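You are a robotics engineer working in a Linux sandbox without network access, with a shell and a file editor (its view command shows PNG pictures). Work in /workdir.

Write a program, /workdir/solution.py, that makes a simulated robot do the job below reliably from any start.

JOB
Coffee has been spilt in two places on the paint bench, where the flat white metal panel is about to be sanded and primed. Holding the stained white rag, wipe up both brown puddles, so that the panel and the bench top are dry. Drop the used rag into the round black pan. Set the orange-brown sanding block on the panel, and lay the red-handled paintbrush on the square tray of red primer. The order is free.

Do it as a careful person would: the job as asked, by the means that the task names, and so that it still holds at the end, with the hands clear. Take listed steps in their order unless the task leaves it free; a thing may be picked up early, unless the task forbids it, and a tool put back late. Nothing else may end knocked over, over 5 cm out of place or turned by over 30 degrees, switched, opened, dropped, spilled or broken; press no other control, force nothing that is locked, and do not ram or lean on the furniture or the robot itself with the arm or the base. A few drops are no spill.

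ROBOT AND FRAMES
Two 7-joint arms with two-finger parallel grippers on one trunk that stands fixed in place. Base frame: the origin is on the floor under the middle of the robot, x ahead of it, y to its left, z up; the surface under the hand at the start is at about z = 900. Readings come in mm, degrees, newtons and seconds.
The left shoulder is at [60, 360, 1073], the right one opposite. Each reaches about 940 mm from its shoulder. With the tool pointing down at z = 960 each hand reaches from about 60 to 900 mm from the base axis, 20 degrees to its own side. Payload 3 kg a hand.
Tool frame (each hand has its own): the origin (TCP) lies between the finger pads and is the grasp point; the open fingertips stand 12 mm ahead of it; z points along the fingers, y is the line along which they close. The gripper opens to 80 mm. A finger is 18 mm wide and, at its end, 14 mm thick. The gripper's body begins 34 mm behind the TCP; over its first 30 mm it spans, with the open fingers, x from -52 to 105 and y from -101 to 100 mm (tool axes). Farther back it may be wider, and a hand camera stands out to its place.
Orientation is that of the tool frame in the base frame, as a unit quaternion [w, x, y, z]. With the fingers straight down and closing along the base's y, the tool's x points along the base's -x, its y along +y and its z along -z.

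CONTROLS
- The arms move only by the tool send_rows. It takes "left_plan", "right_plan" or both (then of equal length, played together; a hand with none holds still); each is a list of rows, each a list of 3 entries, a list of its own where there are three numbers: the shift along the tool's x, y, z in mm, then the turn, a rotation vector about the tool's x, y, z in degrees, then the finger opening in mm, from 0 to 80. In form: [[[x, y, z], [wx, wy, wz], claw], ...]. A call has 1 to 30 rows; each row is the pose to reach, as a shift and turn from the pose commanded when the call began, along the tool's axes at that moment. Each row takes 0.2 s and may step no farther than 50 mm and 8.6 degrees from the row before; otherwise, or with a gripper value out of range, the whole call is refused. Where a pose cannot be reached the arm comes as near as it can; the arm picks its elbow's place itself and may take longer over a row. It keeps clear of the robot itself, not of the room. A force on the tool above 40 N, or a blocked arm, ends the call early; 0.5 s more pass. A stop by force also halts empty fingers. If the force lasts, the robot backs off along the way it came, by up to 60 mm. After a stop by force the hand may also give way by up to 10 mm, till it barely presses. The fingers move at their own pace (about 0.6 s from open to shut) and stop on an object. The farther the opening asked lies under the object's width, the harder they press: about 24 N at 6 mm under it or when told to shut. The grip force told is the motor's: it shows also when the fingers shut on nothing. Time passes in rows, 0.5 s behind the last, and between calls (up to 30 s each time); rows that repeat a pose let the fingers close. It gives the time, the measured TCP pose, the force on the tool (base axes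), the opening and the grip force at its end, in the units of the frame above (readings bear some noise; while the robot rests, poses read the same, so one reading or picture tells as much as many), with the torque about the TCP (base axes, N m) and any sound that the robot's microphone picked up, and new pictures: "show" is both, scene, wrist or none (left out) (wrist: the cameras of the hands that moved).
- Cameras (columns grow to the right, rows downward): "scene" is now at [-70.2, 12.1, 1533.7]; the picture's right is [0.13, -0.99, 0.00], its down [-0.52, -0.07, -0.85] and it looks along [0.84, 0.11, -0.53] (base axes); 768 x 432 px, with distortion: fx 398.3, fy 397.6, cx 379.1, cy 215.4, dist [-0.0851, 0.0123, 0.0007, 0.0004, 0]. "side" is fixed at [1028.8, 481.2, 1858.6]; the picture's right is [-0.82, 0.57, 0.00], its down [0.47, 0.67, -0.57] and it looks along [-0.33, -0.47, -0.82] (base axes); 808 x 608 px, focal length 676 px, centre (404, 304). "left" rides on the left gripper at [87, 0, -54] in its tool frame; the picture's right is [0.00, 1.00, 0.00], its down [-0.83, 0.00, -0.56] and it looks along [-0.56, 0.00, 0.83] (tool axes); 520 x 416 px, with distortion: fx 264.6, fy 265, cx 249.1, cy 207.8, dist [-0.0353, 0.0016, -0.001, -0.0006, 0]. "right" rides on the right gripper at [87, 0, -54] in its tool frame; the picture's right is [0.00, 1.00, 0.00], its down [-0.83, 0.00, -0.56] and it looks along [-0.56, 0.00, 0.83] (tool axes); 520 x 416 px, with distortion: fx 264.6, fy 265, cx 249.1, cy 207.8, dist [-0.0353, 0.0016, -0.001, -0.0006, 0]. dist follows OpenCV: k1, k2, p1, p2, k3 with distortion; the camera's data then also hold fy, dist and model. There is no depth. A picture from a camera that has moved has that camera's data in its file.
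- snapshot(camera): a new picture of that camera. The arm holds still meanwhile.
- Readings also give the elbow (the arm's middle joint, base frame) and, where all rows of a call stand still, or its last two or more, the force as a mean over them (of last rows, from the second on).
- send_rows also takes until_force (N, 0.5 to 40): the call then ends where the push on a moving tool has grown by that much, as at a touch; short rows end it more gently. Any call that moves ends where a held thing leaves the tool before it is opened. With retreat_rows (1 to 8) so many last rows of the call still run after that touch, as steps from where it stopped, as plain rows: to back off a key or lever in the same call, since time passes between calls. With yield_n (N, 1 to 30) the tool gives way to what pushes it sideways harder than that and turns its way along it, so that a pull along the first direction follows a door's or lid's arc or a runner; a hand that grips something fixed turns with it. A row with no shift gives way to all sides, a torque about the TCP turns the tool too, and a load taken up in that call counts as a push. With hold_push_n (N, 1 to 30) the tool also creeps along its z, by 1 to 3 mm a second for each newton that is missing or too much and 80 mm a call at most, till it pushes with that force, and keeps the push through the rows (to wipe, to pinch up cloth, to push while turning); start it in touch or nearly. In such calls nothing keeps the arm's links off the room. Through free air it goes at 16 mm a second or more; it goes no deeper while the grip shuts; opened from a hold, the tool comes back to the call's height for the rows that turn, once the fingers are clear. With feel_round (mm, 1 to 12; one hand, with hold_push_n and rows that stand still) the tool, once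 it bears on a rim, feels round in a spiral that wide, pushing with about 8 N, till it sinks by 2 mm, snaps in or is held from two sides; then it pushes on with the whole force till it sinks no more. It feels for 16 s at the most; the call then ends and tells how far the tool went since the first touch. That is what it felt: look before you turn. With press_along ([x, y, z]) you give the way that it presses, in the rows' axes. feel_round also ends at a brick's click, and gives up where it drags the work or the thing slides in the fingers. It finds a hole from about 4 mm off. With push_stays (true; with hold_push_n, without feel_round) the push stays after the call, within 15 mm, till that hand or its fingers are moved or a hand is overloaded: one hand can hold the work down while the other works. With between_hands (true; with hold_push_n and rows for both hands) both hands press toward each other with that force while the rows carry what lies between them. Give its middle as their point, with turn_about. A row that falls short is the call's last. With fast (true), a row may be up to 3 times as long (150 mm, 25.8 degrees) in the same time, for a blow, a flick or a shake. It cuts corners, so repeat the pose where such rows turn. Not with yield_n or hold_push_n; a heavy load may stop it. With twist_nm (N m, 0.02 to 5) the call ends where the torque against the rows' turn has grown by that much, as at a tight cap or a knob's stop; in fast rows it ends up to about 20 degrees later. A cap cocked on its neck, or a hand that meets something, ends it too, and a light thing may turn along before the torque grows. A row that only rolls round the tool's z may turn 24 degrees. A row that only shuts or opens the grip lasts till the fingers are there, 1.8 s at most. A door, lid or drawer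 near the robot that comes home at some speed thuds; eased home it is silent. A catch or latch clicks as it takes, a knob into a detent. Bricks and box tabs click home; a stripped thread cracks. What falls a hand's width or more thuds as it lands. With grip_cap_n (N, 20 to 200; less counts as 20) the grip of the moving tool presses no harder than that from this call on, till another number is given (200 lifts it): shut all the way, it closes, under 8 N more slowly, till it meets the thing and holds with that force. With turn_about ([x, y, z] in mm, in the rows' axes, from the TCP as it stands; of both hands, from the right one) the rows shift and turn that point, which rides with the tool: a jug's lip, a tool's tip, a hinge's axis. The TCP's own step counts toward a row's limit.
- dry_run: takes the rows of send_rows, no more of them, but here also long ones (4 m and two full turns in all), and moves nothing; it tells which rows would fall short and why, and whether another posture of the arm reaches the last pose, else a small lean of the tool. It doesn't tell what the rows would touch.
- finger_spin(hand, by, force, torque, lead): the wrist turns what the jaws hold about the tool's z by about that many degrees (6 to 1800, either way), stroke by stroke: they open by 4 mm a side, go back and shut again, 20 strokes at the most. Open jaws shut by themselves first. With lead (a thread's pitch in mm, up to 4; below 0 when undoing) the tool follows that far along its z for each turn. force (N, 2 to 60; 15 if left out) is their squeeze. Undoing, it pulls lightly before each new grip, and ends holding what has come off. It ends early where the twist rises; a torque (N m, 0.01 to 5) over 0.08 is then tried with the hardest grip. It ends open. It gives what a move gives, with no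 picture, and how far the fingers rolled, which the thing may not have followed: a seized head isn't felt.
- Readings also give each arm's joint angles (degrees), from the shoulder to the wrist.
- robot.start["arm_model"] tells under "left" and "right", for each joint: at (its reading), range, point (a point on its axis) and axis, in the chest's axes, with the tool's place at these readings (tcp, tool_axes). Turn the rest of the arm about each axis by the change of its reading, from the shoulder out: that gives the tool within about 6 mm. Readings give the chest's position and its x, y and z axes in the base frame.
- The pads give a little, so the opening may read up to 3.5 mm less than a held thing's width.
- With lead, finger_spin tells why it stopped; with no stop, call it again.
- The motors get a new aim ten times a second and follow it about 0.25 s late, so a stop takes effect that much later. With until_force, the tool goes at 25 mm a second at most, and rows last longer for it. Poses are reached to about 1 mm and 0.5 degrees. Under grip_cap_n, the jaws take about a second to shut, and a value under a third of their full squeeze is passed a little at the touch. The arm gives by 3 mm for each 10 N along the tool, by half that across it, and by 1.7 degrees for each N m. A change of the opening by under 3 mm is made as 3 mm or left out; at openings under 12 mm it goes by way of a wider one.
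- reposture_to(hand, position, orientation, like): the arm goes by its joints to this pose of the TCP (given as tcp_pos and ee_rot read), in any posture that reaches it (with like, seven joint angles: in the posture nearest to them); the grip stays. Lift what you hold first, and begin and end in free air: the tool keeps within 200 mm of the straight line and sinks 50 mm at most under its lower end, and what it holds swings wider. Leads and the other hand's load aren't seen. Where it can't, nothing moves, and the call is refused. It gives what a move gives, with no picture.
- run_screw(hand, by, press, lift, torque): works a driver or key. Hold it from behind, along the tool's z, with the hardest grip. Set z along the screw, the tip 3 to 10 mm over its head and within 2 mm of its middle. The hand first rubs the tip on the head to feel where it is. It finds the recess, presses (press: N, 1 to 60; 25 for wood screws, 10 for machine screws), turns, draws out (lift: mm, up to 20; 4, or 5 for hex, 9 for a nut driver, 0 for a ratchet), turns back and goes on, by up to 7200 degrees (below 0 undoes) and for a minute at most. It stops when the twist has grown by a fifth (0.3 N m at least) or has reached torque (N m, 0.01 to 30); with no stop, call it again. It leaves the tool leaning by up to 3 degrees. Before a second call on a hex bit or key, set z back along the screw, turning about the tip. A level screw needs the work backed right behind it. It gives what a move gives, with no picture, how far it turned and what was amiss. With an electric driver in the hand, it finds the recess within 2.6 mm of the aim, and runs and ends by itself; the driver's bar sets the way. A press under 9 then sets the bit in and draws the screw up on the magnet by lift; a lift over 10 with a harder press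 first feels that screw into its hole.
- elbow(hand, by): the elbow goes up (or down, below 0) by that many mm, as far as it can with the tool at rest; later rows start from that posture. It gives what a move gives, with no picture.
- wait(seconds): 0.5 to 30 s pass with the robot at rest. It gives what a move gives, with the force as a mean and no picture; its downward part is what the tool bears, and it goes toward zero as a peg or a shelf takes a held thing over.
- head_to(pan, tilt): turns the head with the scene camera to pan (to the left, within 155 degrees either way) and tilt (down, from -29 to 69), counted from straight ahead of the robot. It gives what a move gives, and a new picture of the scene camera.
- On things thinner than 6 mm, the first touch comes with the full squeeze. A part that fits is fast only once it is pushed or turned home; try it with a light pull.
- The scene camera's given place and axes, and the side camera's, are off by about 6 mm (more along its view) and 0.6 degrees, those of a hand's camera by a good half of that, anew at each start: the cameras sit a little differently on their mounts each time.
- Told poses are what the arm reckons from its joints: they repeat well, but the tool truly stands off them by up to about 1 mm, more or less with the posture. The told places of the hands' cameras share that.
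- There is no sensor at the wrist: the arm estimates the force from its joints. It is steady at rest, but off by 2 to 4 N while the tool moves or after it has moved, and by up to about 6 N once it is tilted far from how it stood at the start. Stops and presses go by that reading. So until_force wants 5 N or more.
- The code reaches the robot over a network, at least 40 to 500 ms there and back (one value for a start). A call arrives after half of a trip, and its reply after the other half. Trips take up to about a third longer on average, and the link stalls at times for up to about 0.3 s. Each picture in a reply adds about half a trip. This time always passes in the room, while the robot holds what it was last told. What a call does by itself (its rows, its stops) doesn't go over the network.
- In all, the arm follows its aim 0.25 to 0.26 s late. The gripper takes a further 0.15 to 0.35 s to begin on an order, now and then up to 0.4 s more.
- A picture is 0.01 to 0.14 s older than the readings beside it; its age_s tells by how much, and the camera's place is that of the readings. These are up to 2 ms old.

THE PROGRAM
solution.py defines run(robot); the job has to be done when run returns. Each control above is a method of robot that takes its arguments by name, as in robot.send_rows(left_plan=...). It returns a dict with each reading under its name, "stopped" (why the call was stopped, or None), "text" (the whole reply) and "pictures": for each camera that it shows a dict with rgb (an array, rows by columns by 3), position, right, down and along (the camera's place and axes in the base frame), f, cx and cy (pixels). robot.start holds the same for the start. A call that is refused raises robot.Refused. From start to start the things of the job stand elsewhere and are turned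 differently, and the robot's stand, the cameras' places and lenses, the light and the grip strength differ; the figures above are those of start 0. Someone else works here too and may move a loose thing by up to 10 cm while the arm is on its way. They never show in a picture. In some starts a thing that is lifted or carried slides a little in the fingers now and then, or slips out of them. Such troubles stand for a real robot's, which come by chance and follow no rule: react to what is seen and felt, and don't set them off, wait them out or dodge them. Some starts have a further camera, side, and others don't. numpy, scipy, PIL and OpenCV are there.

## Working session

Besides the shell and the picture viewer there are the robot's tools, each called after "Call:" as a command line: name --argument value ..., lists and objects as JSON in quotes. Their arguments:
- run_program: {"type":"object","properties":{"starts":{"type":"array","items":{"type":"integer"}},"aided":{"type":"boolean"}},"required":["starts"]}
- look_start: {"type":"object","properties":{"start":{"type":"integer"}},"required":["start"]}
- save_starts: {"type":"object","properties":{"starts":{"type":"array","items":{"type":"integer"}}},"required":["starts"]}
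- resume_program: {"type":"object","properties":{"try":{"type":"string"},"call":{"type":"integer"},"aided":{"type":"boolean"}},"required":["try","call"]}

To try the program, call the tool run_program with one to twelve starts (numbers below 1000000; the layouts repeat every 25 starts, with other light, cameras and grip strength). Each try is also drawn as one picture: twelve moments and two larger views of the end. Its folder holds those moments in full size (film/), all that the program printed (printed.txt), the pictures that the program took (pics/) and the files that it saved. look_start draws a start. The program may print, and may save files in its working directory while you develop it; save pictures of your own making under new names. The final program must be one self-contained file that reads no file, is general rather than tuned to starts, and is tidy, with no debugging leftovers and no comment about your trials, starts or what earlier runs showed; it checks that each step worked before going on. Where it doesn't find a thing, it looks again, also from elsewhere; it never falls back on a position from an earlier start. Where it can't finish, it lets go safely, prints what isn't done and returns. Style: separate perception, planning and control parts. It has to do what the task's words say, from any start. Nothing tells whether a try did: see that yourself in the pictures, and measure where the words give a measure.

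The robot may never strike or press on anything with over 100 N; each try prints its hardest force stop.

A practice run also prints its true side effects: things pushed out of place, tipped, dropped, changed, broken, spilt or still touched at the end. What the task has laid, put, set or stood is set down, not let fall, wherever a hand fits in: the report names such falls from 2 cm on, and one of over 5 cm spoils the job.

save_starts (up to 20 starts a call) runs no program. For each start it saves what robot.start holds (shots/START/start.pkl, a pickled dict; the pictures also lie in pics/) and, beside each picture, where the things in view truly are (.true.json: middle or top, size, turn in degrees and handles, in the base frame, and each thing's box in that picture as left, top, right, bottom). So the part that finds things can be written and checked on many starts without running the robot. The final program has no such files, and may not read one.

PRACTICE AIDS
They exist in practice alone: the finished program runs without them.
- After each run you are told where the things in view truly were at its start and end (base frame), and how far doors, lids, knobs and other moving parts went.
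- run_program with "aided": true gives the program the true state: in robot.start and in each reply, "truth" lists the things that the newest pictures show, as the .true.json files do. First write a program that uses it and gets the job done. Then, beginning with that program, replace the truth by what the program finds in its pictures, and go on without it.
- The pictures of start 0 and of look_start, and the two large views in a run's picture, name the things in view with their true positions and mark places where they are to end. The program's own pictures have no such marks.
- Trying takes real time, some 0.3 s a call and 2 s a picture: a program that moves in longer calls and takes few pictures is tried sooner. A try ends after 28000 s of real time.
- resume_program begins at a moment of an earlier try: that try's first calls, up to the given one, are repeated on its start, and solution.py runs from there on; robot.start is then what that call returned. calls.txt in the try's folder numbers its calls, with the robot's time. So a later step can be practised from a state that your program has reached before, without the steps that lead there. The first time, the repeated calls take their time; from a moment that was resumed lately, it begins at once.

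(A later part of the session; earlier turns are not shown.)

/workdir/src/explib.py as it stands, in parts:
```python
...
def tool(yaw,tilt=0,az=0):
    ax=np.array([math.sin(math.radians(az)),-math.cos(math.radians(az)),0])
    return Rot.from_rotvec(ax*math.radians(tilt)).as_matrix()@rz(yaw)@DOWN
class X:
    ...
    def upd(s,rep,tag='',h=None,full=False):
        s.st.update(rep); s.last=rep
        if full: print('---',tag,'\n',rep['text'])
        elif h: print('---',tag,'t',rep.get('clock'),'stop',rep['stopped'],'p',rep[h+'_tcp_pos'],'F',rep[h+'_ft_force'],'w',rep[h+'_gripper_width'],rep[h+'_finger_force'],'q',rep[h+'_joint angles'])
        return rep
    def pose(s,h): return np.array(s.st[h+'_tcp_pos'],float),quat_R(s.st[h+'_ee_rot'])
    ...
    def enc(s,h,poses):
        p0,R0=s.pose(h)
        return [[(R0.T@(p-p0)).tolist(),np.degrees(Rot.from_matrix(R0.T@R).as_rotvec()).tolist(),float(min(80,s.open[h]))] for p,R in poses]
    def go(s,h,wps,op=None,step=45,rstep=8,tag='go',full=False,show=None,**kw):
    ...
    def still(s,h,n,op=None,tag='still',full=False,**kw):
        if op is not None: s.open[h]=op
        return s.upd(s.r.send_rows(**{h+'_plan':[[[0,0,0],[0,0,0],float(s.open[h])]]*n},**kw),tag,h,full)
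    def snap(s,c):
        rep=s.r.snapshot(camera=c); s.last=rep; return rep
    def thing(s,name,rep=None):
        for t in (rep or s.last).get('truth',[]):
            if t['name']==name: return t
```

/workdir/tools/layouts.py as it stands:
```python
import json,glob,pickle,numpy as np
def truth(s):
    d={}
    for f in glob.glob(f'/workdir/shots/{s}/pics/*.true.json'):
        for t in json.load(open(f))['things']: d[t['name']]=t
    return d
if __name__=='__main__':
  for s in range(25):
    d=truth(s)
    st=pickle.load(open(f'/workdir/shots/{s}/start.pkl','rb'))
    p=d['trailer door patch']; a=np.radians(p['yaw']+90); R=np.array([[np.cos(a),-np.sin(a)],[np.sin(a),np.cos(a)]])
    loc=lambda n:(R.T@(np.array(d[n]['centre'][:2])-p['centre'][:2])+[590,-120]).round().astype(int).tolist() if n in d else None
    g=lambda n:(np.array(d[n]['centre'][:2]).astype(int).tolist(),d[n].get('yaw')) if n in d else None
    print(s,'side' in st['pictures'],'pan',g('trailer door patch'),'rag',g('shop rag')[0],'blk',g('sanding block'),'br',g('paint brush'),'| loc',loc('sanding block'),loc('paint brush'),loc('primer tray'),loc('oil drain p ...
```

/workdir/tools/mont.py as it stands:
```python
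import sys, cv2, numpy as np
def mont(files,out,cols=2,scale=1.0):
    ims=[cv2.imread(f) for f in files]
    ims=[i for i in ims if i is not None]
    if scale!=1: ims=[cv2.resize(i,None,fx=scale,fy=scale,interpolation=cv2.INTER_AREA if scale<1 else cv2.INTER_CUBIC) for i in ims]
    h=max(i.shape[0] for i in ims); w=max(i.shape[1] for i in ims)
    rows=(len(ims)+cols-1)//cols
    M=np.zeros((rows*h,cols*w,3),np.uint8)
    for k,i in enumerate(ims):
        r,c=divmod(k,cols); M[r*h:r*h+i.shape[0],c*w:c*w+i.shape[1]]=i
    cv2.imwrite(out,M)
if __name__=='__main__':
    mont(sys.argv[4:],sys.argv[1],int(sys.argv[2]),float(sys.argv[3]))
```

```bash
cd /workdir; P=runs/004_start4/pics; ls $P/*.png; cut -c1-130 runs/004_start4/printed.txt; python3 tools/mont.py scratch/m1.png 3 1 $(ls $P/*_left.png | tail -5)
```

```text
runs/004_start4/pics/022_side.png
runs/004_start4/pics/025_left.png
runs/004_start4/pics/028_left.png
runs/004_start4/pics/031_left.png
runs/004_start4/pics/043_left.png
runs/004_start4/pics/055_left.png
--- away t 34.8 stop None p [601.6, -248.9, 1099.7] F [0.0, 0.0, -0.1] w 2.2 31.7 q [8.8, -0.3, 2.7, 114.6, 0.4, 65.6, 11.4]
--- LOOK a t 37.4 stop None p [518.2, 28.0, 1111.8] F [0.6, 2.0, 0.9] w 79.9 0.1 q [17.2, 16.3, 16.2, 89.8, 9.0, 95.6, 33.1]
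PIC a
--- go t 101.7 stop None p [451.9, 450.8, 1199.5] F [0.5, -1.1, -0.3] w 79.9 0.1 q [-2.4, -29.0, -8.6, 128.3, -3.9, 80.2, -9.6]
--- go t 105.5 stop None p [508.2, 25.9, 941.4] F [-0.5, -1.0, 0.4] w 2.2 32.1 q [25.0, 17.1, 16.4, 117.0, -6.6, 46.9, 44.9]
--- still t 106.7 stop None p [508.8, 26.1, 936.8] F [0.8, -0.6, 2.1] w 2.2 31.7 q [25.1, 17.6, 16.3, 117.0, -6.8, 46.4, 45.1]
--- go t 111.4 stop None p [473.9, 15.5, 928.3] F [-0.9, 4.6, 4.9] w 2.2 31.7 q [25.9, 13.3, 16.5, 124.8, -5.6, 42.4, 46.1]
--- go t 116.0 stop None p [525.2, -16.9, 927.6] F [-2.9, -1.1, 5.0] w 2.2 32.6 q [23.4, 16.3, 13.3, 120.2, -5.5, 44.3, 40.3]
--- go t 116.8 stop None p [545.7, -7.2, 933.2] F [-1.5, -1.1, -1.7] w 2.2 32.0 q [23.5, 19.0, 13.0, 115.2, -5.9, 46.6, 40.2]
--- go t 118.8 stop None p [508.0, 27.0, 1092.6] F [2.8, -0.5, -1.7] w 2.2 32.0 q [25.4, 6.8, 16.1, 107.1, -1.8, 66.1, 41.8]
--- away t 120.8 stop None p [600.1, -250.1, 1100.1] F [0.2, -0.3, -2.1] w 2.2 32.4 q [9.6, -0.5, 1.9, 114.7, -0.2, 65.9, 11.7]
--- LOOK b t 123.5 stop None p [519.9, 27.6, 1111.8] F [2.0, -0.3, 0.4] w 79.9 0.1 q [16.6, 16.9, 17.0, 89.1, 8.7, 96.0, 33.3]
PIC b
--- go t 126.9 stop None p [451.0, 449.9, 1196.9] F [2.5, -0.8, -1.0] w 79.9 0.1 q [-3.1, -29.0, -7.9, 128.7, -3.7, 80.0, -9.6]
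--- go t 129.9 stop None p [508.2, 28.9, 944.2] F [1.7, -1.1, 4.7] w 2.2 31.7 q [25.7, 17.0, 15.9, 116.8, -6.3, 46.7, 44.8]
--- still t 131.2 stop None p [509.0, 29.6, 943.4] F [2.0, -0.8, 8.7] w 2.2 32.1 q [25.7, 17.1, 15.8, 116.7, -6.3, 46.5, 44.9]
--- go t 135.8 stop None p [474.0, 15.2, 927.1] F [0.2, 5.0, 10.2] w 2.2 31.8 q [26.6, 13.5, 15.8, 124.7, -5.4, 42.5, 46.3]
--- go t 140.4 stop None p [526.5, -17.6, 926.9] F [-4.6, -2.4, 11.3] w 2.2 32.6 q [23.9, 16.5, 12.7, 119.9, -5.5, 44.5, 40.0]
--- go t 141.2 stop None p [544.7, -7.7, 936.0] F [0.3, -0.5, -1.4] w 2.2 32.2 q [23.9, 18.5, 12.7, 115.4, -5.4, 46.7, 39.5]
--- go t 143.4 stop None p [509.0, 28.6, 1092.6] F [0.9, 0.8, -0.7] w 2.2 32.2 q [26.0, 7.3, 15.6, 106.4, -2.1, 66.5, 42.7]
--- away t 145.4 stop None p [601.1, -250.6, 1098.6] F [1.3, -2.6, -1.0] w 2.2 32.6 q [10.0, -0.4, 1.3, 114.9, 0.3, 65.4, 10.9]
--- LOOK b t 148.9 stop None p [520.1, 30.3, 1112.7] F [1.8, 1.4, -0.1] w 79.9 0.1 q [15.8, 16.4, 17.6, 89.8, 8.7, 95.7, 33.2]
PIC b
[{'name': 'shop rag', 'centre': [602.0, -255.0, 1049.0], 'corners': [[553.0, -218.0, 1029.0], [559.0, -295.0, 1016.0], [656.0, -27
```

View /workdir/scratch/m1.png

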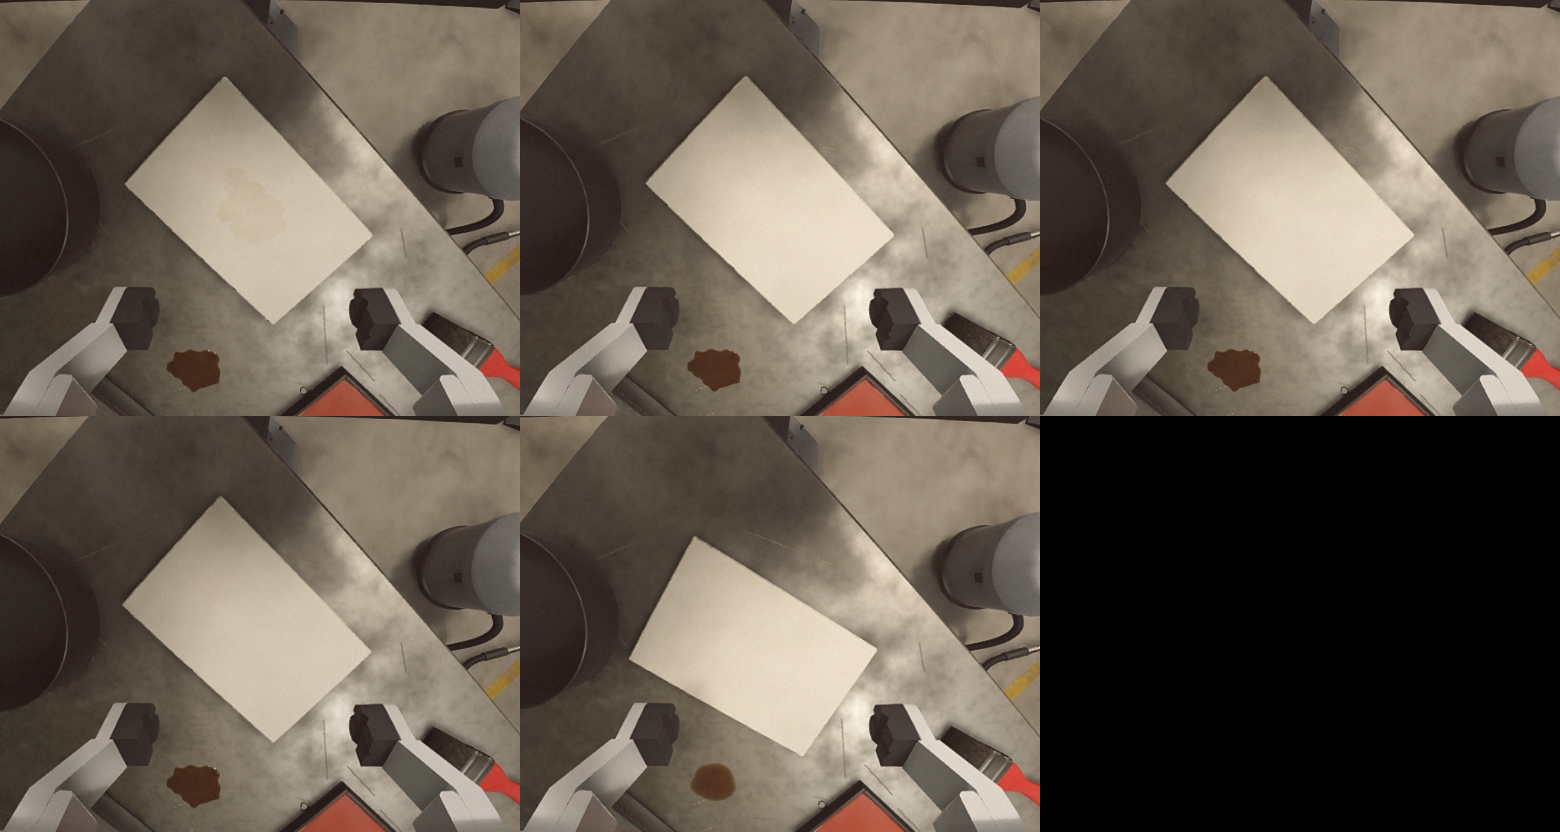

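```bash
cd /workdir; cat > src/exp3.py <<'E'
def run(robot):
    x=X(robot); h='left'
    blk=x.thing('sanding block',robot.start); c=np.array(blk['centre'])
    x.go('right',[((350,-450,1250),None)])
    x.upd(robot.head_to(pan=0,tilt=5))
    x.go(h,[((420,20,1440),tool(0))],show='scene')
    x.go(h,[((420,20,1440),tool(-90))],show='scene')
    x.go(h,[((420,20,1440),tool(-179))],show='scene')
    x.upd(robot.head_to(pan=15,tilt=35))
    x.go(h,[((650,400,1150),tool(-179))],op=0)
    az=4
    for tilt in (30,35,40):
        R=tool(-176,tilt,az)
        tip=np.array([c[0]-15,c[1],930+12])
        tcp=tip-R[:,2]*12
        rep=robot.dry_run(left_plan=x.enc(h,[(tcp,R)])); print(tilt,{k:v for k,v in rep.items()})
    R=tool(-176,35,az); tip=np.array([c[0]-15,c[1],930+8]); tcp=tip-R[:,2]*12
    x.go(h,[(tcp+[-20,0,80],R)],show='both')
    x.go(h,[(tcp+[0,0,10],R)],show='both',full=True)
    x.go(h,[(tcp+[0,0,-15],R)],step=3,until_force=6,show='both',full=True)
    x.snap('side')
    p=x.pose(h)[0]
    x.go(h,[(p+[-30,0,-1],R)],step=6,show='wrist'); print(x.thing('sanding block'))
    p=x.pose(h)[0]
    x.go(h,[(p+[-60,0,0],R)],step=8,hold_push_n=8,press_along=(R.T@[0,0,-1]).tolist(),show='both',full=True); print(x.thing('sanding block'))
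    p=x.pose(h)[0]
    x.go(h,[(p+[-20,0,120],R)],show='both'); print(x.thing('sanding block'))
E
cat src/explib.py src/exp3.py > solution.py
```

```text
(no output)
```

Call:
run_program --starts '[2]' --aided true

```text
start 2: the program ran to its end; ended at 39 s after 17 calls; force stops 0; side effects: sander tipped; picture: runs/005_start2/film.png
truly, at the start (base frame, mm): shop rag middle [721.0, -369.0, 901.0], its own corners [[698.0, -245.0, 901.0], [599.0, -391.0, 901.0], [743.0, -487.0, 903.0], [843.0, -349.0, 901.0]], 100% lying open; oil drain pan middle [537.0, -269.0, 930.0], turned 45.0 degrees; sanding block middle [952.0, 426.0, 915.0], turned -83.0 degrees; trailer door patch middle [544.0, -7.0, 906.0], turned -135.0 degrees; paint brush middle [713.0, 187.0, 908.0], turned 39.0 degrees; primer tray middle [841.0, 120.0, 908.0], turned 45.0 degrees
truly, at the end (base frame, mm): shop rag middle [721.0, -369.0, 901.0], its own corners [[698.0, -245.0, 901.0], [599.0, -391.0, 901.0], [743.0, -487.0, 903.0], [843.0, -349.0, 901.0]], 100% lying open; oil drain pan middle [537.0, -269.0, 930.0], turned 45.0 degrees; sanding block middle [897.0, 424.0, 931.0], turned -84.0 degrees; trailer door patch middle [544.0, -7.0, 906.0], turned -135.0 degrees; paint brush middle [713.0, 187.0, 908.0], turned 39.0 degrees; primer tray middle [841.0, 120.0, 908.0], turned 45.0 degrees; sealed enamel can middle [1054.0, 502.0, 950.0], turned -135.0 degrees; paint mixer timer dial middle [1143.0, 314.0, 955.0], turned to 0.0 degrees (shut 0.0, open 180.0); paint bench disc drawer middle [1098.0, 458.0, 778.0], slid to 0.0 (shut 0.0, open 359.0)
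truly, parts that move: paint mixer timer dial turns from 0 (shut) to 180 (open) degrees: 0 at the start, 0 to 0 on the way, 0 at the end; paint bench disc drawer slides from 0 (shut) to 359 (open) mm: 0 at the start, 0 to 0 on the way, 0 at the end; paint mixer lid turns from 0 (shut) to 100 (open) degrees: -0 at the start, -0 to -0 on the way, -0 at the end; paint bench buckle drawer slides from 0 (shut) to 359 (open) mm: 0 at the start, 0 to 0 on the way, 0 at the end
.0001, 1.0]]
head pan, tilt: [15.1, 35.1]
--- go 
 clock: 29.6
left_tcp_pos: [929.8, 425.1, 944.7]
left_ee_rot: [-0.007, 0.953, 0.033, 0.301]
left_ft_force: [1.9, -0.9, -0.1]
left_wrist_torque: [0.04, 0.23, 0.02]
left_gripper_width: 0.0
left_finger_force: 25.4
left_joint angles: [-7.8, 55.7, 5.2, 64.3, -6.4, 25.1, -177.3]
left_elbow: [366.0, 393.9, 1183.0]
right_tcp_pos: [350.1, -449.9, 1249.8]
right_ee_rot: [0.0, 0.0, 1.0, 0.0]
right_ft_force: [-0.5, 0.2, 0.4]
right_wrist_torque: [-0.16, 0.0, 0.04]
right_gripper_width: 80.0
right_finger_force: 0.0
right_joint angles: [-3.0, -45.5, -8.8, 131.8, -6.3, 93.3, -9.5]
right_elbow: [-108.9, -364.1, 1353.0]
left joints allow a turn about the tool's z of: [40.0, -320.0]
chest position: [0.0, 0.0, 1073.1]
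chest axes: [[1.0, 0.0, 0.0], [0.0, 1.0, 0.0], [0.0, 0.0, 1.0]]
head pan, tilt: [15.1, 35.1]
stopped in row 8 (left hand): the force on the tool changed by as much as was asked; the commanded pose now lies on the row's line, as far along as the tool got
--- go t 32.9 stop None p [899.9, 424.8, 943.4] F [3.0, -1.4, -0.6] w 0.0 25.6 q [-8.2, 48.7, 4.7, 77.1, -7.2, 19.3, -175.9]
{'name': 'sanding block', 'centre': [931.0, 426.0, 928.0], 'size': [110.0, 62.0, 30.0], 'yaw': -82.0, 'tilt': 28, 'foot_top_z': [900.0, 955.0]}
--- go 
 clock: 35.8
left_tcp_pos: [840.1, 425.4, 920.0]
left_ee_rot: [-0.011, 0.953, 0.035, 0.301]
left_ft_force: [2.3, 0.4, -0.7]
left_wrist_torque: [0.01, 0.28, -0.2]
left_gripper_width: 0.0
left_finger_force: 25.9
left_joint angles: [-9.4, 40.5, 4.4, 96.0, -8.9, 8.6, -174.3]
left_elbow: [324.9, 396.9, 1260.1]
right_tcp_pos: [350.1, -449.9, 1249.8]
right_ee_rot: [0.0, 0.0, 1.0, 0.0]
right_ft_force: [0.1, -0.1, 0.4]
right_wrist_torque: [-0.11, 0.07, 0.01]
right_gripper_width: 80.0
right_finger_force: 0.0
right_joint angles: [-3.0, -45.5, -8.8, 131.8, -6.3, 93.3, -9.5]
right_elbow: [-108.9, -364.1, 1353.0]
left joints allow a turn about the tool's z of: [70.0, -340.0]
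chest position: [0.0, 0.0, 1073.1]
chest axes: [[1.0, 0.0, 0.0], [0.0, 1.0, 0.0], [0.0, 0.0, 1.0]]
head pan, tilt: [15.1, 35.1]
{'name': 'sanding block', 'centre': [897.0, 424.0, 931.0], 'size': [110.0, 62.0, 30.0], 'yaw': -84.0, 'tilt': 90, 'foot_top_z': [900.0, 962.0]}
--- go t 37.8 stop None p [820.2, 425.2, 1039.7] F [2.0, -0.2, -1.2] w 0.0 25.7 q [-13.9, 26.6, 9.7, 99.8, -7.9, 19.3, -176.2]
{'name': 'sanding block', 'centre': [897.0, 424.0, 931.0], 'size': [110.0, 62.0, 30.0], 'yaw': -84.0, 'tilt': 90, 'foot_top_z': [900.0, 962.0]}
```

```bash
cd /workdir; P=runs/005_start2/pics; ls $P/*.png | xargs -n1 basename | tr '\n' ' '; head -12 runs/005_start2/printed.txt | cut -c1-600; python3 - <<'E'
import cv2,numpy as np,glob
P='/workdir/runs/005_start2/pics/'
fs=sorted(glob.glob(P+'*_scene.png'))
print(fs[2:5])
ims=[cv2.resize(cv2.imread(f)[60:360,220:520],None,fx=1.7,fy=1.7,interpolation=cv2.INTER_CUBIC) for f in fs[2:5]]
cv2.imwrite('/workdir/scratch/m2.png',np.hstack(ims))
E
python3 tools/mont.py scratch/m1.png 3 0.8 $(ls $P/*_left.png | tail -6)
```

```text
000_left.png 000_right.png 000_scene.png 000_side.png 002_scene.png 003_scene.png 004_scene.png 005_scene.png 006_scene.png 012_left.png 012_scene.png 013_left.png 013_scene.png 014_left.png 014_scene.png 015_side.png 016_left.png 017_left.png 017_scene.png 018_left.png 018_scene.png --- go t 2.0 stop None p [350.3, -450.0, 1249.8] F [0.0, 0.7, -0.2] w 80.0 0.0 q [-2.9, -45.6, -8.9, 131.9, -6.2, 93.1, -9.6]
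--- go t 7.4 stop None p [419.9, 19.1, 1439.7] F [1.5, -0.8, 0.1] w 80.0 0.1 q [24.0, 8.2, 23.9, 50.8, -4.0, 121.7, 45.7]
--- go t 11.1 stop None p [420.3, 20.7, 1439.7] F [1.4, 0.0, -0.6] w 80.0 0.0 q [19.7, 8.4, 29.0, 50.8, -4.7, 121.8, -44.0]
--- go t 14.8 stop None p [420.1, 20.4, 1440.0] F [2.3, -0.2, -1.8] w 80.0 0.1 q [15.6, 9.1, 34.6, 50.3, -5.9, 122.1, -132.6]
--- go t 20.5 stop None p [650.2, 400.6, 1151.6] F [1.8, -0.1, -1.2] w 0.0 25.3 q [-9.2, 5.3, 5.5, 100.1, -0.5, 74.5, -182.6]
30 {'stopped': None, 'text': 'every row is in reach', 'every row is in reach': '', 'truth': [{'name': 'shop rag', 'centre': [721.0, -369.0, 901.0], 'corners': [[698.0, -245.0, 901.0], [599.0, -391.0, 901.0], [743.0, -487.0, 903.0], [843.0, -349.0, 901.0]], 'top_z': 909.0, 'own_corners': [[698.0, -245.0, 901.0], [599.0, -391.0, 901.0], [743.0, -487.0, 903.0], [843.0, -349.0, 901.0]], 'lies_open': 1.0}, {'name': 'oil drain pan', 'centre': [537.0, -269.0, 930.0], 'size': [180.0, 178.0, 60.0], 'yaw': 45.0, 'tilt': 0, 'foot_top_z': [900.0, 960.0]}, {'name': 'sanding block', 'centre': [952.0, 426.0,
35 {'stopped': None, 'text': 'every row is in reach', 'every row is in reach': '', 'truth': [{'name': 'shop rag', 'centre': [721.0, -369.0, 901.0], 'corners': [[698.0, -245.0, 901.0], [599.0, -391.0, 901.0], [743.0, -487.0, 903.0], [843.0, -349.0, 901.0]], 'top_z': 909.0, 'own_corners': [[698.0, -245.0, 901.0], [599.0, -391.0, 901.0], [743.0, -487.0, 903.0], [843.0, -349.0, 901.0]], 'lies_open': 1.0}, {'name': 'oil drain pan', 'centre': [537.0, -269.0, 930.0], 'size': [180.0, 178.0, 60.0], 'yaw': 45.0, 'tilt': 0, 'foot_top_z': [900.0, 960.0]}, {'name': 'sanding block', 'centre': [952.0, 426.0,
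40 {'stopped': None, 'text': 'every row is in reach', 'every row is in reach': '', 'truth': [{'name': 'shop rag', 'centre': [721.0, -369.0, 901.0], 'corners': [[698.0, -245.0, 901.0], [599.0, -391.0, 901.0], [743.0, -487.0, 903.0], [843.0, -349.0, 901.0]], 'top_z': 909.0, 'own_corners': [[698.0, -245.0, 901.0], [599.0, -391.0, 901.0], [743.0, -487.0, 903.0], [843.0, -349.0, 901.0]], 'lies_open': 1.0}, {'name': 'oil drain pan', 'centre': [537.0, -269.0, 930.0], 'size': [180.0, 178.0, 60.0], 'yaw': 45.0, 'tilt': 0, 'foot_top_z': [900.0, 960.0]}, {'name': 'sanding block', 'centre': [952.0, 426.0,
--- go t 24.5 stop None p [910.1, 424.6, 1026.6] F [1.8, -0.8, -1.7] w 0.0 25.5 q [-7.7, 44.6, 4.7, 71.5, -5.2, 29.1, -177.8]
--- go 
 clock: 26.5
left_tcp_pos: [930.8, 425.4, 958.2]
['/workdir/runs/005_start2/pics/003_scene.png', '/workdir/runs/005_start2/pics/004_scene.png', '/workdir/runs/005_start2/pics/005_scene.png']
```

View /workdir/scratch/m2.png

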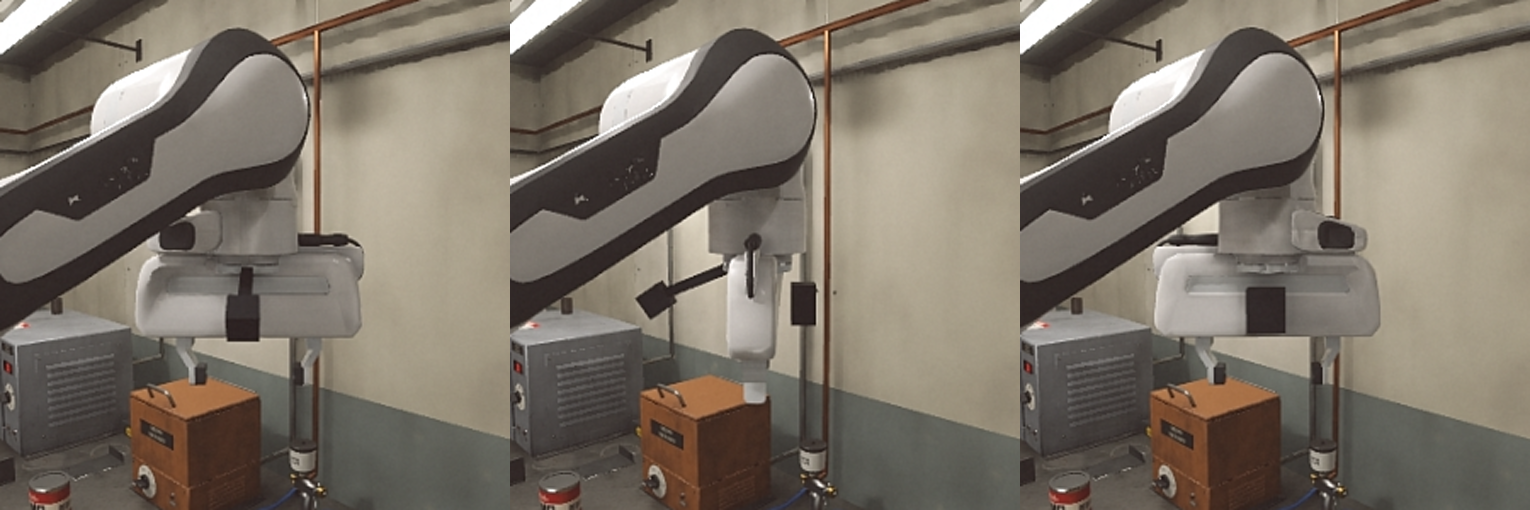

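View /workdir/scratch/m1.png

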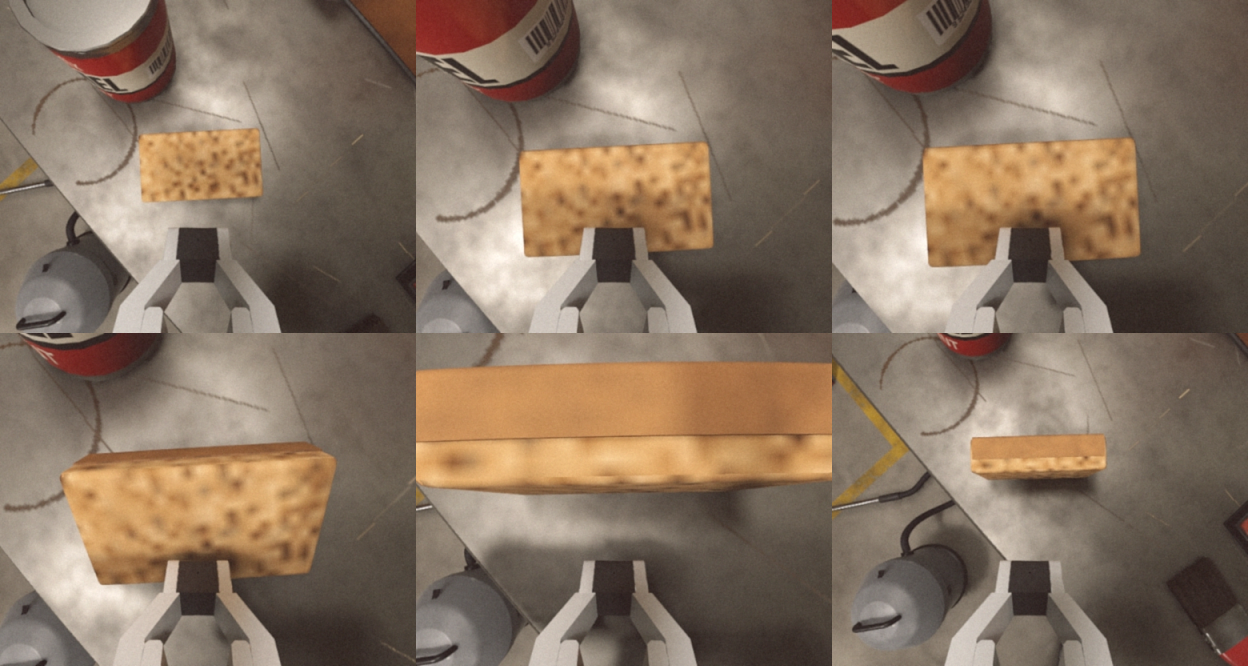

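```bash
cd /workdir; cat > scratch/hand.py <<'E'
import cv2,json,numpy as np,sys,itertools
sys.path.insert(0,'src')
from explib import *
P='runs/005_start2/pics/'
def proj(c,X):
    R=np.array([c['right'],c['down'],c['along']]); v=(X-np.array(c['position']))@R.T
    x,y=v[:,0]/v[:,2],v[:,1]/v[:,2]; k1,k2,p1,p2,k3=c['dist']; r=x*x+y*y; g=1+k1*r+k2*r*r
    return np.c_[c['f']*(x*g+2*p1*x*y+p2*(r+2*x*x))+c['cx'],c['fy']*(y*g+p1*(r+2*y*y)+2*p2*x*y)+c['cy']]
boxes=[((-21,21),(-101,100),(-108,-34)),((72,105),(-16,16),(-76,-40)),((-52,-32),(-18,18),(-84,-44)),((-9,9),(40,54),(-34,12)),((-9,9),(-54,-40),(-34,12)),((-45,45),(-45,45),(-160,-108))]
out=[]
for n,yaw in (('003',0),('004',-90),('005',-179)):
    c=json.load(open(P+n+'_scene.json')); im=cv2.imread(P+n+'_scene.png'); print(c['position'],c['f'])
    im=cv2.resize(im,None,fx=3,fy=3,interpolation=cv2.INTER_CUBIC)
    for b in boxes:
        X=np.array(list(itertools.product(*b)),float)@tool(yaw).T+[420,20,1440]
        cv2.polylines(im,[cv2.convexHull(((proj(c,X)+.5)*3).astype(np.int32))],True,(0,255,0),1)
    out.append(im[420:900,830:1350])
cv2.imwrite('scratch/m1.png',np.hstack(out))
E
python3 scratch/hand.py
```

```text
[-66.2, -0.5, 1579.5] 309.7
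[-66.3, -0.1, 1579.5] 309.7
[-66.2, -0.2, 1579.5] 309.7
```

View /workdir/scratch/m1.png

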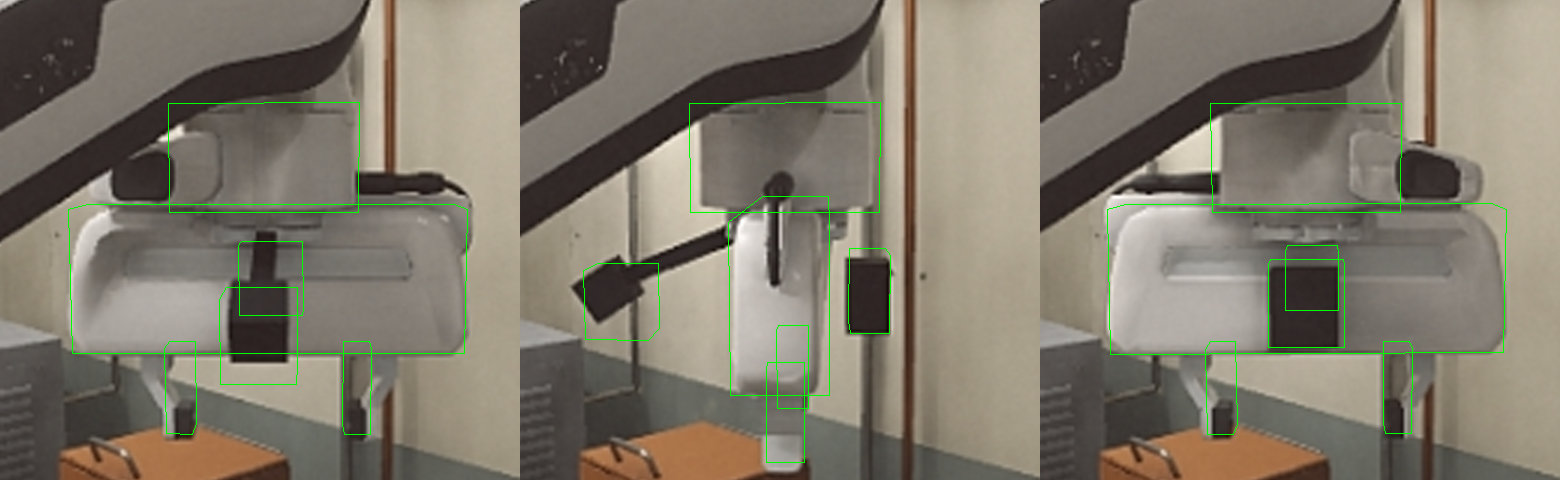

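```bash
cd /workdir; cat > src/exp4.py <<'E'
def run(robot):
    x=X(robot); h='right'; x.open[h]=0; R=tool(0)
    def look(p):
        x.go(h,[(np.array([600,-280,1100]),R)],tag='away')
        x.go('left',[(np.array([590,-10,1130]),tool(0,-20,0))],show='wrist',tag='LOOK')
        print(x.thing('trailer door patch'))
        x.go('left',[((450,450,1200),tool(0))])
    for p,gap in ((np.array([509.,28,912]),26),(np.array([509.,28,912]),19),(np.array([721.,-43,900]),22),(np.array([721.,-43,900]),18)):
        x.go(h,[(p+[0,0,180],R),(p+[0,0,110],R)],step=40)
        x.go(h,[(p+[0,0,gap],R)],step=8)
        x.still(h,8)
        pts=[(p+[r*math.cos(a),r*math.sin(a),gap],R) for r in(15,30) for a in np.arange(0,6.2,0.785)]+[(p+[0,0,gap],R)]
        x.go(h,pts,step=12)
        x.still(h,3)
        x.go(h,[(p+[0,0,180],R)],step=25)
        look(p)
    x.upd(robot.wait(seconds=20))
    look(p)
    c=np.array([502,-233,900.])
    x.go(h,[(c+[0,0,200],R)],show='wrist')
    x.go(h,[(c+[0,0,60],R)],step=15,show='wrist')
    x.still(h,6,op=70,show='wrist')
    x.go(h,[(c+[0,0,220],R)],step=25,show='both')
    print(x.thing('shop rag'))
E
cat src/explib.py src/exp4.py > solution.py
```

```text
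(no output)
```

Call:
resume_program --try "003_start4" --call 9 --aided true

```text
start 4: the program ran to its end; ended at 161 s after 48 calls; force stops 0; side effects: none; picture: runs/006_start4/film.png
truly, at the start (base frame, mm): shop rag middle [685.0, -333.0, 901.0], its own corners [[663.0, -210.0, 901.0], [563.0, -356.0, 901.0], [708.0, -452.0, 903.0], [807.0, -313.0, 901.0]], 100% lying open; oil drain pan middle [502.0, -233.0, 930.0], turned 45.0 degrees; sanding block middle [886.0, 460.0, 915.0], turned -2.0 degrees; trailer door patch middle [509.0, 28.0, 906.0], turned -135.0 degrees; paint brush middle [710.0, 341.0, 908.0], turned -118.0 degrees; primer tray middle [806.0, 156.0, 908.0], turned 45.0 degrees; spray gun trigger middle [984.0, -63.0, 964.0], turned to -0.0 degrees (shut 0.0, open 22.0); spray gun middle [1004.0, -42.0, 999.0], turned -135.0 degrees; spray gun hose middle [972.0, -27.0, 906.0]
truly, at the end (base frame, mm): shop rag middle [506.0, -234.0, 923.0], its own corners [[475.0, -188.0, 905.0], [457.0, -239.0, 905.0], [561.0, -220.0, 908.0], [573.0, -256.0, 905.0]], 30% lying open; oil drain pan middle [502.0, -233.0, 930.0], turned 45.0 degrees; sanding block middle [886.0, 460.0, 915.0], turned -2.0 degrees; trailer door patch middle [509.0, 28.0, 906.0], turned -135.0 degrees; paint brush middle [710.0, 341.0, 908.0], turned -118.0 degrees; primer tray middle [806.0, 156.0, 908.0], turned 45.0 degrees
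truly, parts that move: spray gun trigger turns from 0 (shut) to 22 (open) degrees: -0 at the start, -0 to -0 on the way, -0 at the end

--- still t 105.3 stop None p [721.0, -43.9, 919.1] F [0.5, -1.0, 2.9] w 2.2 31.8 q [20.8, 42.3, 6.4, 78.6, -4.8, 59.5, 28.2]
--- go t 109.9 stop None p [695.3, -53.3, 918.0] F [1.1, 0.0, 0.9] w 2.2 31.9 q [20.9, 36.9, 6.1, 88.1, -4.9, 55.2, 28.6]
--- go t 112.2 stop None p [721.0, -42.7, 917.1] F [2.6, -2.8, -0.6] w 2.2 32.0 q [21.2, 42.3, 6.0, 79.0, -4.6, 58.7, 28.0]
--- still t 113.4 stop None p [721.0, -42.8, 917.2] F [2.6, -2.6, -0.6] w 2.2 32.1 q [21.1, 42.3, 6.0, 79.0, -4.6, 58.8, 27.9]
--- go t 115.4 stop None p [721.3, -42.6, 1078.9] F [1.3, -1.1, -1.4] w 2.2 32.1 q [21.6, 36.7, 6.3, 64.2, -3.9, 79.8, 27.4]
--- away t 117.4 stop None p [600.2, -280.5, 1099.5] F [0.4, 0.4, -1.0] w 2.2 32.2 q [7.8, -1.6, 0.6, 116.3, 0.1, 65.0, 8.1]
--- LOOK t 121.0 stop None p [590.2, -8.0, 1130.3] F [-1.3, 0.0, 0.4] w 79.9 0.1 q [19.3, 31.1, 17.9, 65.4, 2.4, 101.1, 36.5]
{'name': 'trailer door patch', 'centre': [509.0, 28.0, 906.0], 'size': [240.0, 160.0, 12.0], 'yaw': -135.0, 'tilt': 0, 'foot_top_z': [900.0, 912.0]}
--- go t 124.7 stop None p [451.9, 450.7, 1198.2] F [-1.1, 0.6, 0.3] w 79.9 0.0 q [-4.8, -28.7, -6.6, 128.3, -3.1, 80.2, -10.3]
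--- away t 146.1 stop None p [600.4, -280.2, 1099.8] F [1.4, -0.9, -1.8] w 2.2 31.8 q [7.8, -1.4, 0.6, 115.8, -0.1, 65.7, 8.6]
--- LOOK t 149.1 stop None p [590.1, -10.0, 1130.5] F [-0.2, 3.3, -0.9] w 79.9 0.0 q [19.2, 31.6, 18.4, 64.7, 2.2, 101.3, 36.8]
{'name': 'trailer door patch', 'centre': [509.0, 28.0, 906.0], 'size': [240.0, 160.0, 12.0], 'yaw': -135.0, 'tilt': 0, 'foot_top_z': [900.0, 912.0]}
--- go t 152.1 stop None p [450.6, 450.6, 1198.7] F [-0.4, -0.4, -0.4] w 79.9 0.0 q [-5.2, -28.8, -6.3, 128.4, -2.9, 80.3, -10.3]
--- go t 153.5 stop None p [501.8, -233.2, 1099.7] F [0.5, -0.3, 0.4] w 2.2 31.2 q [11.0, -16.4, 4.6, 132.1, 1.4, 64.2, 15.0]
--- go t 156.4 stop None p [502.4, -232.8, 960.0] F [0.4, 0.3, 0.9] w 2.2 31.8 q [10.7, -5.3, 5.3, 143.0, 0.6, 42.3, 15.7]
--- still t 159.1 stop None p [502.4, -232.8, 960.1] F [0.4, 0.2, 0.8] w 70.3 0.0 q [10.8, -5.4, 5.3, 143.0, 0.6, 42.4, 15.7]
--- go t 161.2 stop None p [501.5, -233.9, 1120.8] F [0.1, -2.1, -1.0] w 70.3 0.1 q [10.7, -17.2, 4.8, 129.7, 1.6, 67.6, 14.2]
{'name': 'shop rag', 'centre': [506.0, -234.0, 923.0], 'corners': [[488.0, -170.0, 905.0], [459.0, -261.0, 905.0], [527.0, -287.0, 936.0], [573.0, -256.0, 905.0]], 'top_z': 956.0, 'own_corners': [[475.0, -188.0, 905.0], [457.0, -239.0, 905.0], [561.0, -220.0, 908.0], [573.0, -256.0, 905.0]], 'lies_open': 0.3}
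```

```bash
cd /workdir; P=runs/006_start4/pics; grep -E "still|trailer" runs/006_start4/printed.txt | cut -c1-125; python3 tools/mont.py scratch/m1.png 3 1 $(ls $P/*_left.png | tail -5) $(ls $P/*_right.png | tail -1)
```

```text
--- still t 25.4 stop None p [508.7, 27.6, 938.9] F [1.0, 0.4, 2.2] w 2.2 31.8 q [25.9, 17.4, 15.4, 116.9, -5.8, 46.2, 44.5]
--- still t 33.5 stop None p [509.2, 27.8, 937.7] F [2.8, -0.8, -0.8] w 2.2 31.7 q [26.6, 17.6, 14.8, 116.7, -6.3, 46.5, 44.7
{'name': 'trailer door patch', 'centre': [509.0, 28.0, 906.0], 'size': [240.0, 160.0, 12.0], 'yaw': -135.0, 'tilt': 0, 'foot_
--- still t 51.8 stop None p [509.6, 27.8, 932.8] F [-0.3, 0.6, 3.4] w 2.2 32.0 q [26.0, 18.2, 15.5, 116.8, -7.1, 46.0, 45.6]
--- still t 59.9 stop None p [509.6, 27.4, 930.5] F [1.6, -2.3, 0.6] w 2.2 31.9 q [26.3, 18.3, 15.0, 116.9, -6.9, 45.7, 45.3]
{'name': 'trailer door patch', 'centre': [509.0, 28.0, 906.0], 'size': [240.0, 160.0, 12.0], 'yaw': -135.0, 'tilt': 0, 'foot_
--- still t 78.2 stop None p [721.1, -43.2, 922.7] F [0.7, 0.4, 0.7] w 2.2 32.0 q [21.0, 42.1, 6.3, 78.5, -5.0, 59.7, 28.2]
--- still t 86.4 stop None p [721.2, -43.9, 922.1] F [2.4, -0.9, 0.1] w 2.2 31.6 q [21.1, 42.0, 6.0, 78.8, -4.5, 59.4, 28.0]
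{'name': 'trailer door patch', 'centre': [509.0, 28.0, 906.0], 'size': [240.0, 160.0, 12.0], 'yaw': -135.0, 'tilt': 0, 'foot_
--- still t 105.3 stop None p [721.0, -43.9, 919.1] F [0.5, -1.0, 2.9] w 2.2 31.8 q [20.8, 42.3, 6.4, 78.6, -4.8, 59.5, 28.2]
--- still t 113.4 stop None p [721.0, -42.8, 917.2] F [2.6, -2.6, -0.6] w 2.2 32.1 q [21.1, 42.3, 6.0, 79.0, -4.6, 58.8, 27.9
{'name': 'trailer door patch', 'centre': [509.0, 28.0, 906.0], 'size': [240.0, 160.0, 12.0], 'yaw': -135.0, 'tilt': 0, 'foot_
{'name': 'trailer door patch', 'centre': [509.0, 28.0, 906.0], 'size': [240.0, 160.0, 12.0], 'yaw': -135.0, 'tilt': 0, 'foot_
--- still t 159.1 stop None p [502.4, -232.8, 960.1] F [0.4, 0.2, 0.8] w 70.3 0.0 q [10.8, -5.4, 5.3, 143.0, 0.6, 42.4, 15.7]
```

View /workdir/scratch/m1.png

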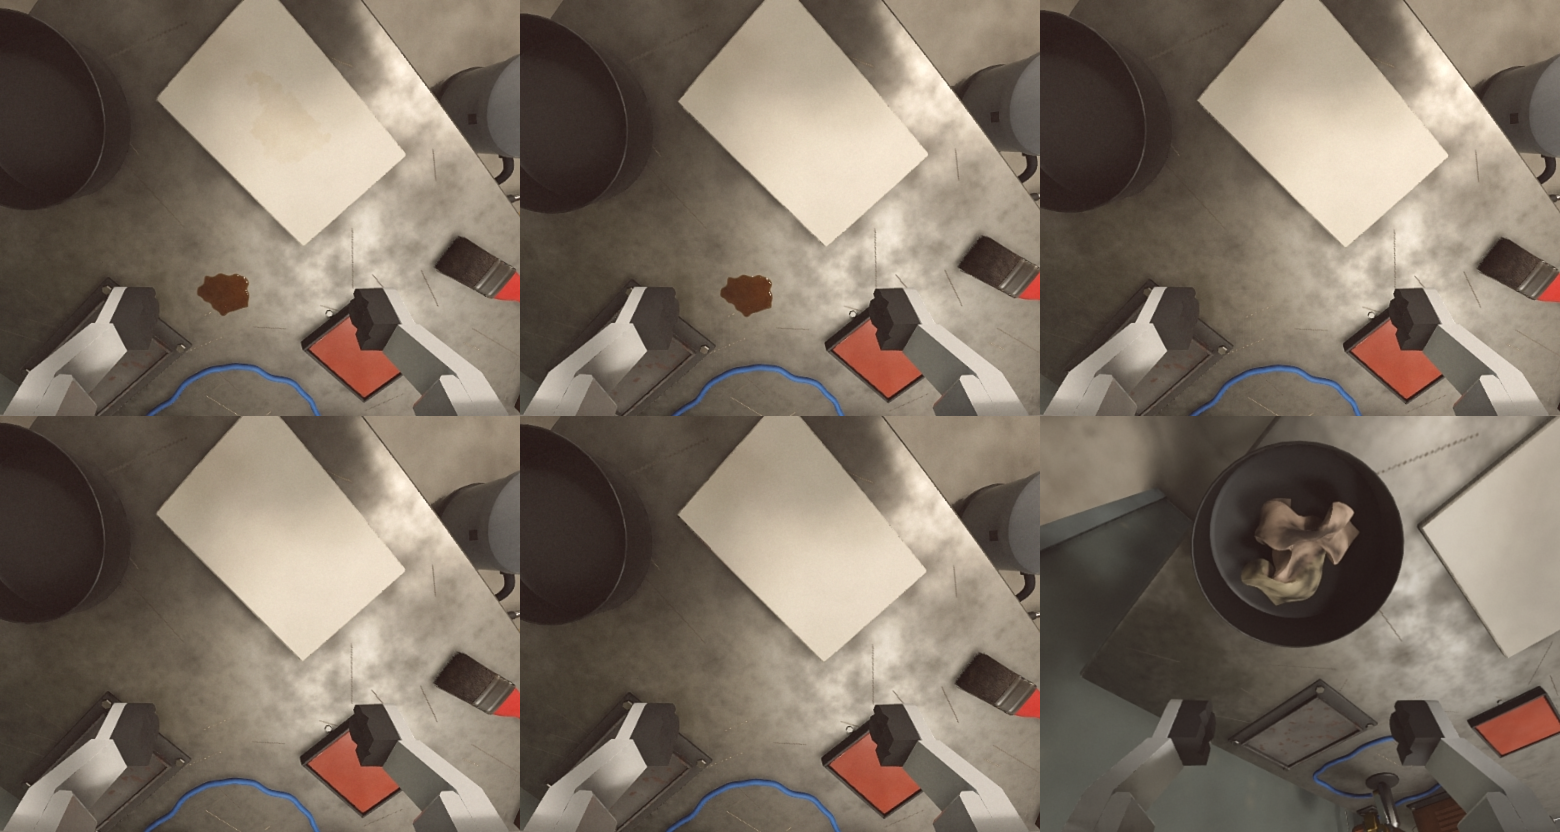

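```bash
cd /workdir; cat > scratch/ortho.py <<'E'
import cv2,json,numpy as np,sys,itertools,pickle
sys.path.insert(0,'tools')
from layouts import truth
def proj(c,X):
    R=np.array([c['right'],c['down'],c['along']]); v=(X-np.array(c['position']))@R.T
    x,y=v[...,0]/v[...,2],v[...,1]/v[...,2]; k1,k2,p1,p2,k3=c.get('dist',[0]*5); r=x*x+y*y; g=1+k1*r+k2*r*r
    return np.stack([c['f']*(x*g+2*p1*x*y+p2*(r+2*x*x))+c['cx'],c.get('fy',c['f'])*(y*g+p1*(r+2*y*y)+2*p2*x*y)+c['cy']],-1)
def ortho(c,ctr,yaw,hw,hh,z,s):
    a=np.radians(yaw); u,v=np.meshgrid(np.arange(-hw,hw,1/s),np.arange(-hh,hh,1/s))
    X=np.stack([ctr[0]+u*np.cos(a)+v*np.sin(a),ctr[1]+u*np.sin(a)-v*np.cos(a),u*0+z],-1)
    p=proj(c,X).astype(np.float32); im=cv2.remap(c['rgb'][...,::-1],p[...,0],p[...,1],cv2.INTER_CUBIC).copy()
    for k in range(-int(hw//20)*20,int(hw),20): cv2.line(im,(int((k+hw)*s),0),(int((k+hw)*s),14 if k%100 else 30),(0,255,0))
    for k in range(-int(hh//20)*20,int(hh),20): cv2.line(im,(0,int((k+hh)*s)),(14 if k%100 else 30,int((k+hh)*s)),(0,255,0))
    return im
if __name__=='__main__':
  out=[]
  for s,cam in((6,'left'),(4,'left'),(18,'left')):
    st=pickle.load(open(f'shots/{s}/start.pkl','rb')); t=truth(s)['paint brush']
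    out.append(ortho(st['pictures'][cam],t['centre'],t['yaw'],125,40,910,3))
  a=np.vstack(out)
  out=[]
  for s,cam in((0,'left'),(0,'side'),(4,'side'),(0,'scene')):
    st=pickle.load(open(f'shots/{s}/start.pkl','rb')); c=st['pictures'][cam]; p=truth(s)['trailer door patch']
    an=np.radians(p['yaw']+90); R=np.array([[np.cos(an),-np.sin(an),0],[np.sin(an),np.cos(an),0],[0,0,1]])
    im=c['rgb'][...,::-1].copy()
    def W(X): return (np.array(X,float)-[590,-120,0])@R.T+[p['centre'][0],p['centre'][1],0]
    def box(b,col):
        X=list(itertools.product(*b)); P=proj(c,W(X)).astype(int)
        for i in range(8):
            for j in range(i):
                if bin(i^j).count('1')==1: cv2.line(im,tuple(map(int,P[i])),tuple(map(int,P[j])),col,1)
    box(((795,1020),(365,595),(900,1162)),(0,255,0)); box(((768,795),(500,560),(925,985)),(255,255,0)); box(((430,1100),(-430,1300),(900,900)),(255,0,255))
    th=np.linspace(0,6.28,30)
    for z in(900,1000): cv2.polylines(im,[proj(c,W(np.c_[590+45*np.cos(th),600+45*np.sin(th),th*0+z])).astype(np.int32)],True,(0,255,0))
    out.append(im)
  cv2.imwrite('scratch/m1.png',np.hstack([a,np.pad(out[2],((0,720-608),(0,0),(0,0)))]))
  cv2.imwrite('scratch/m2.png',np.hstack([np.pad(out[0],((0,16),(0,0),(0,0))),out[3]]))
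E
python3 scratch/ortho.py
```

```text
(no output)
```

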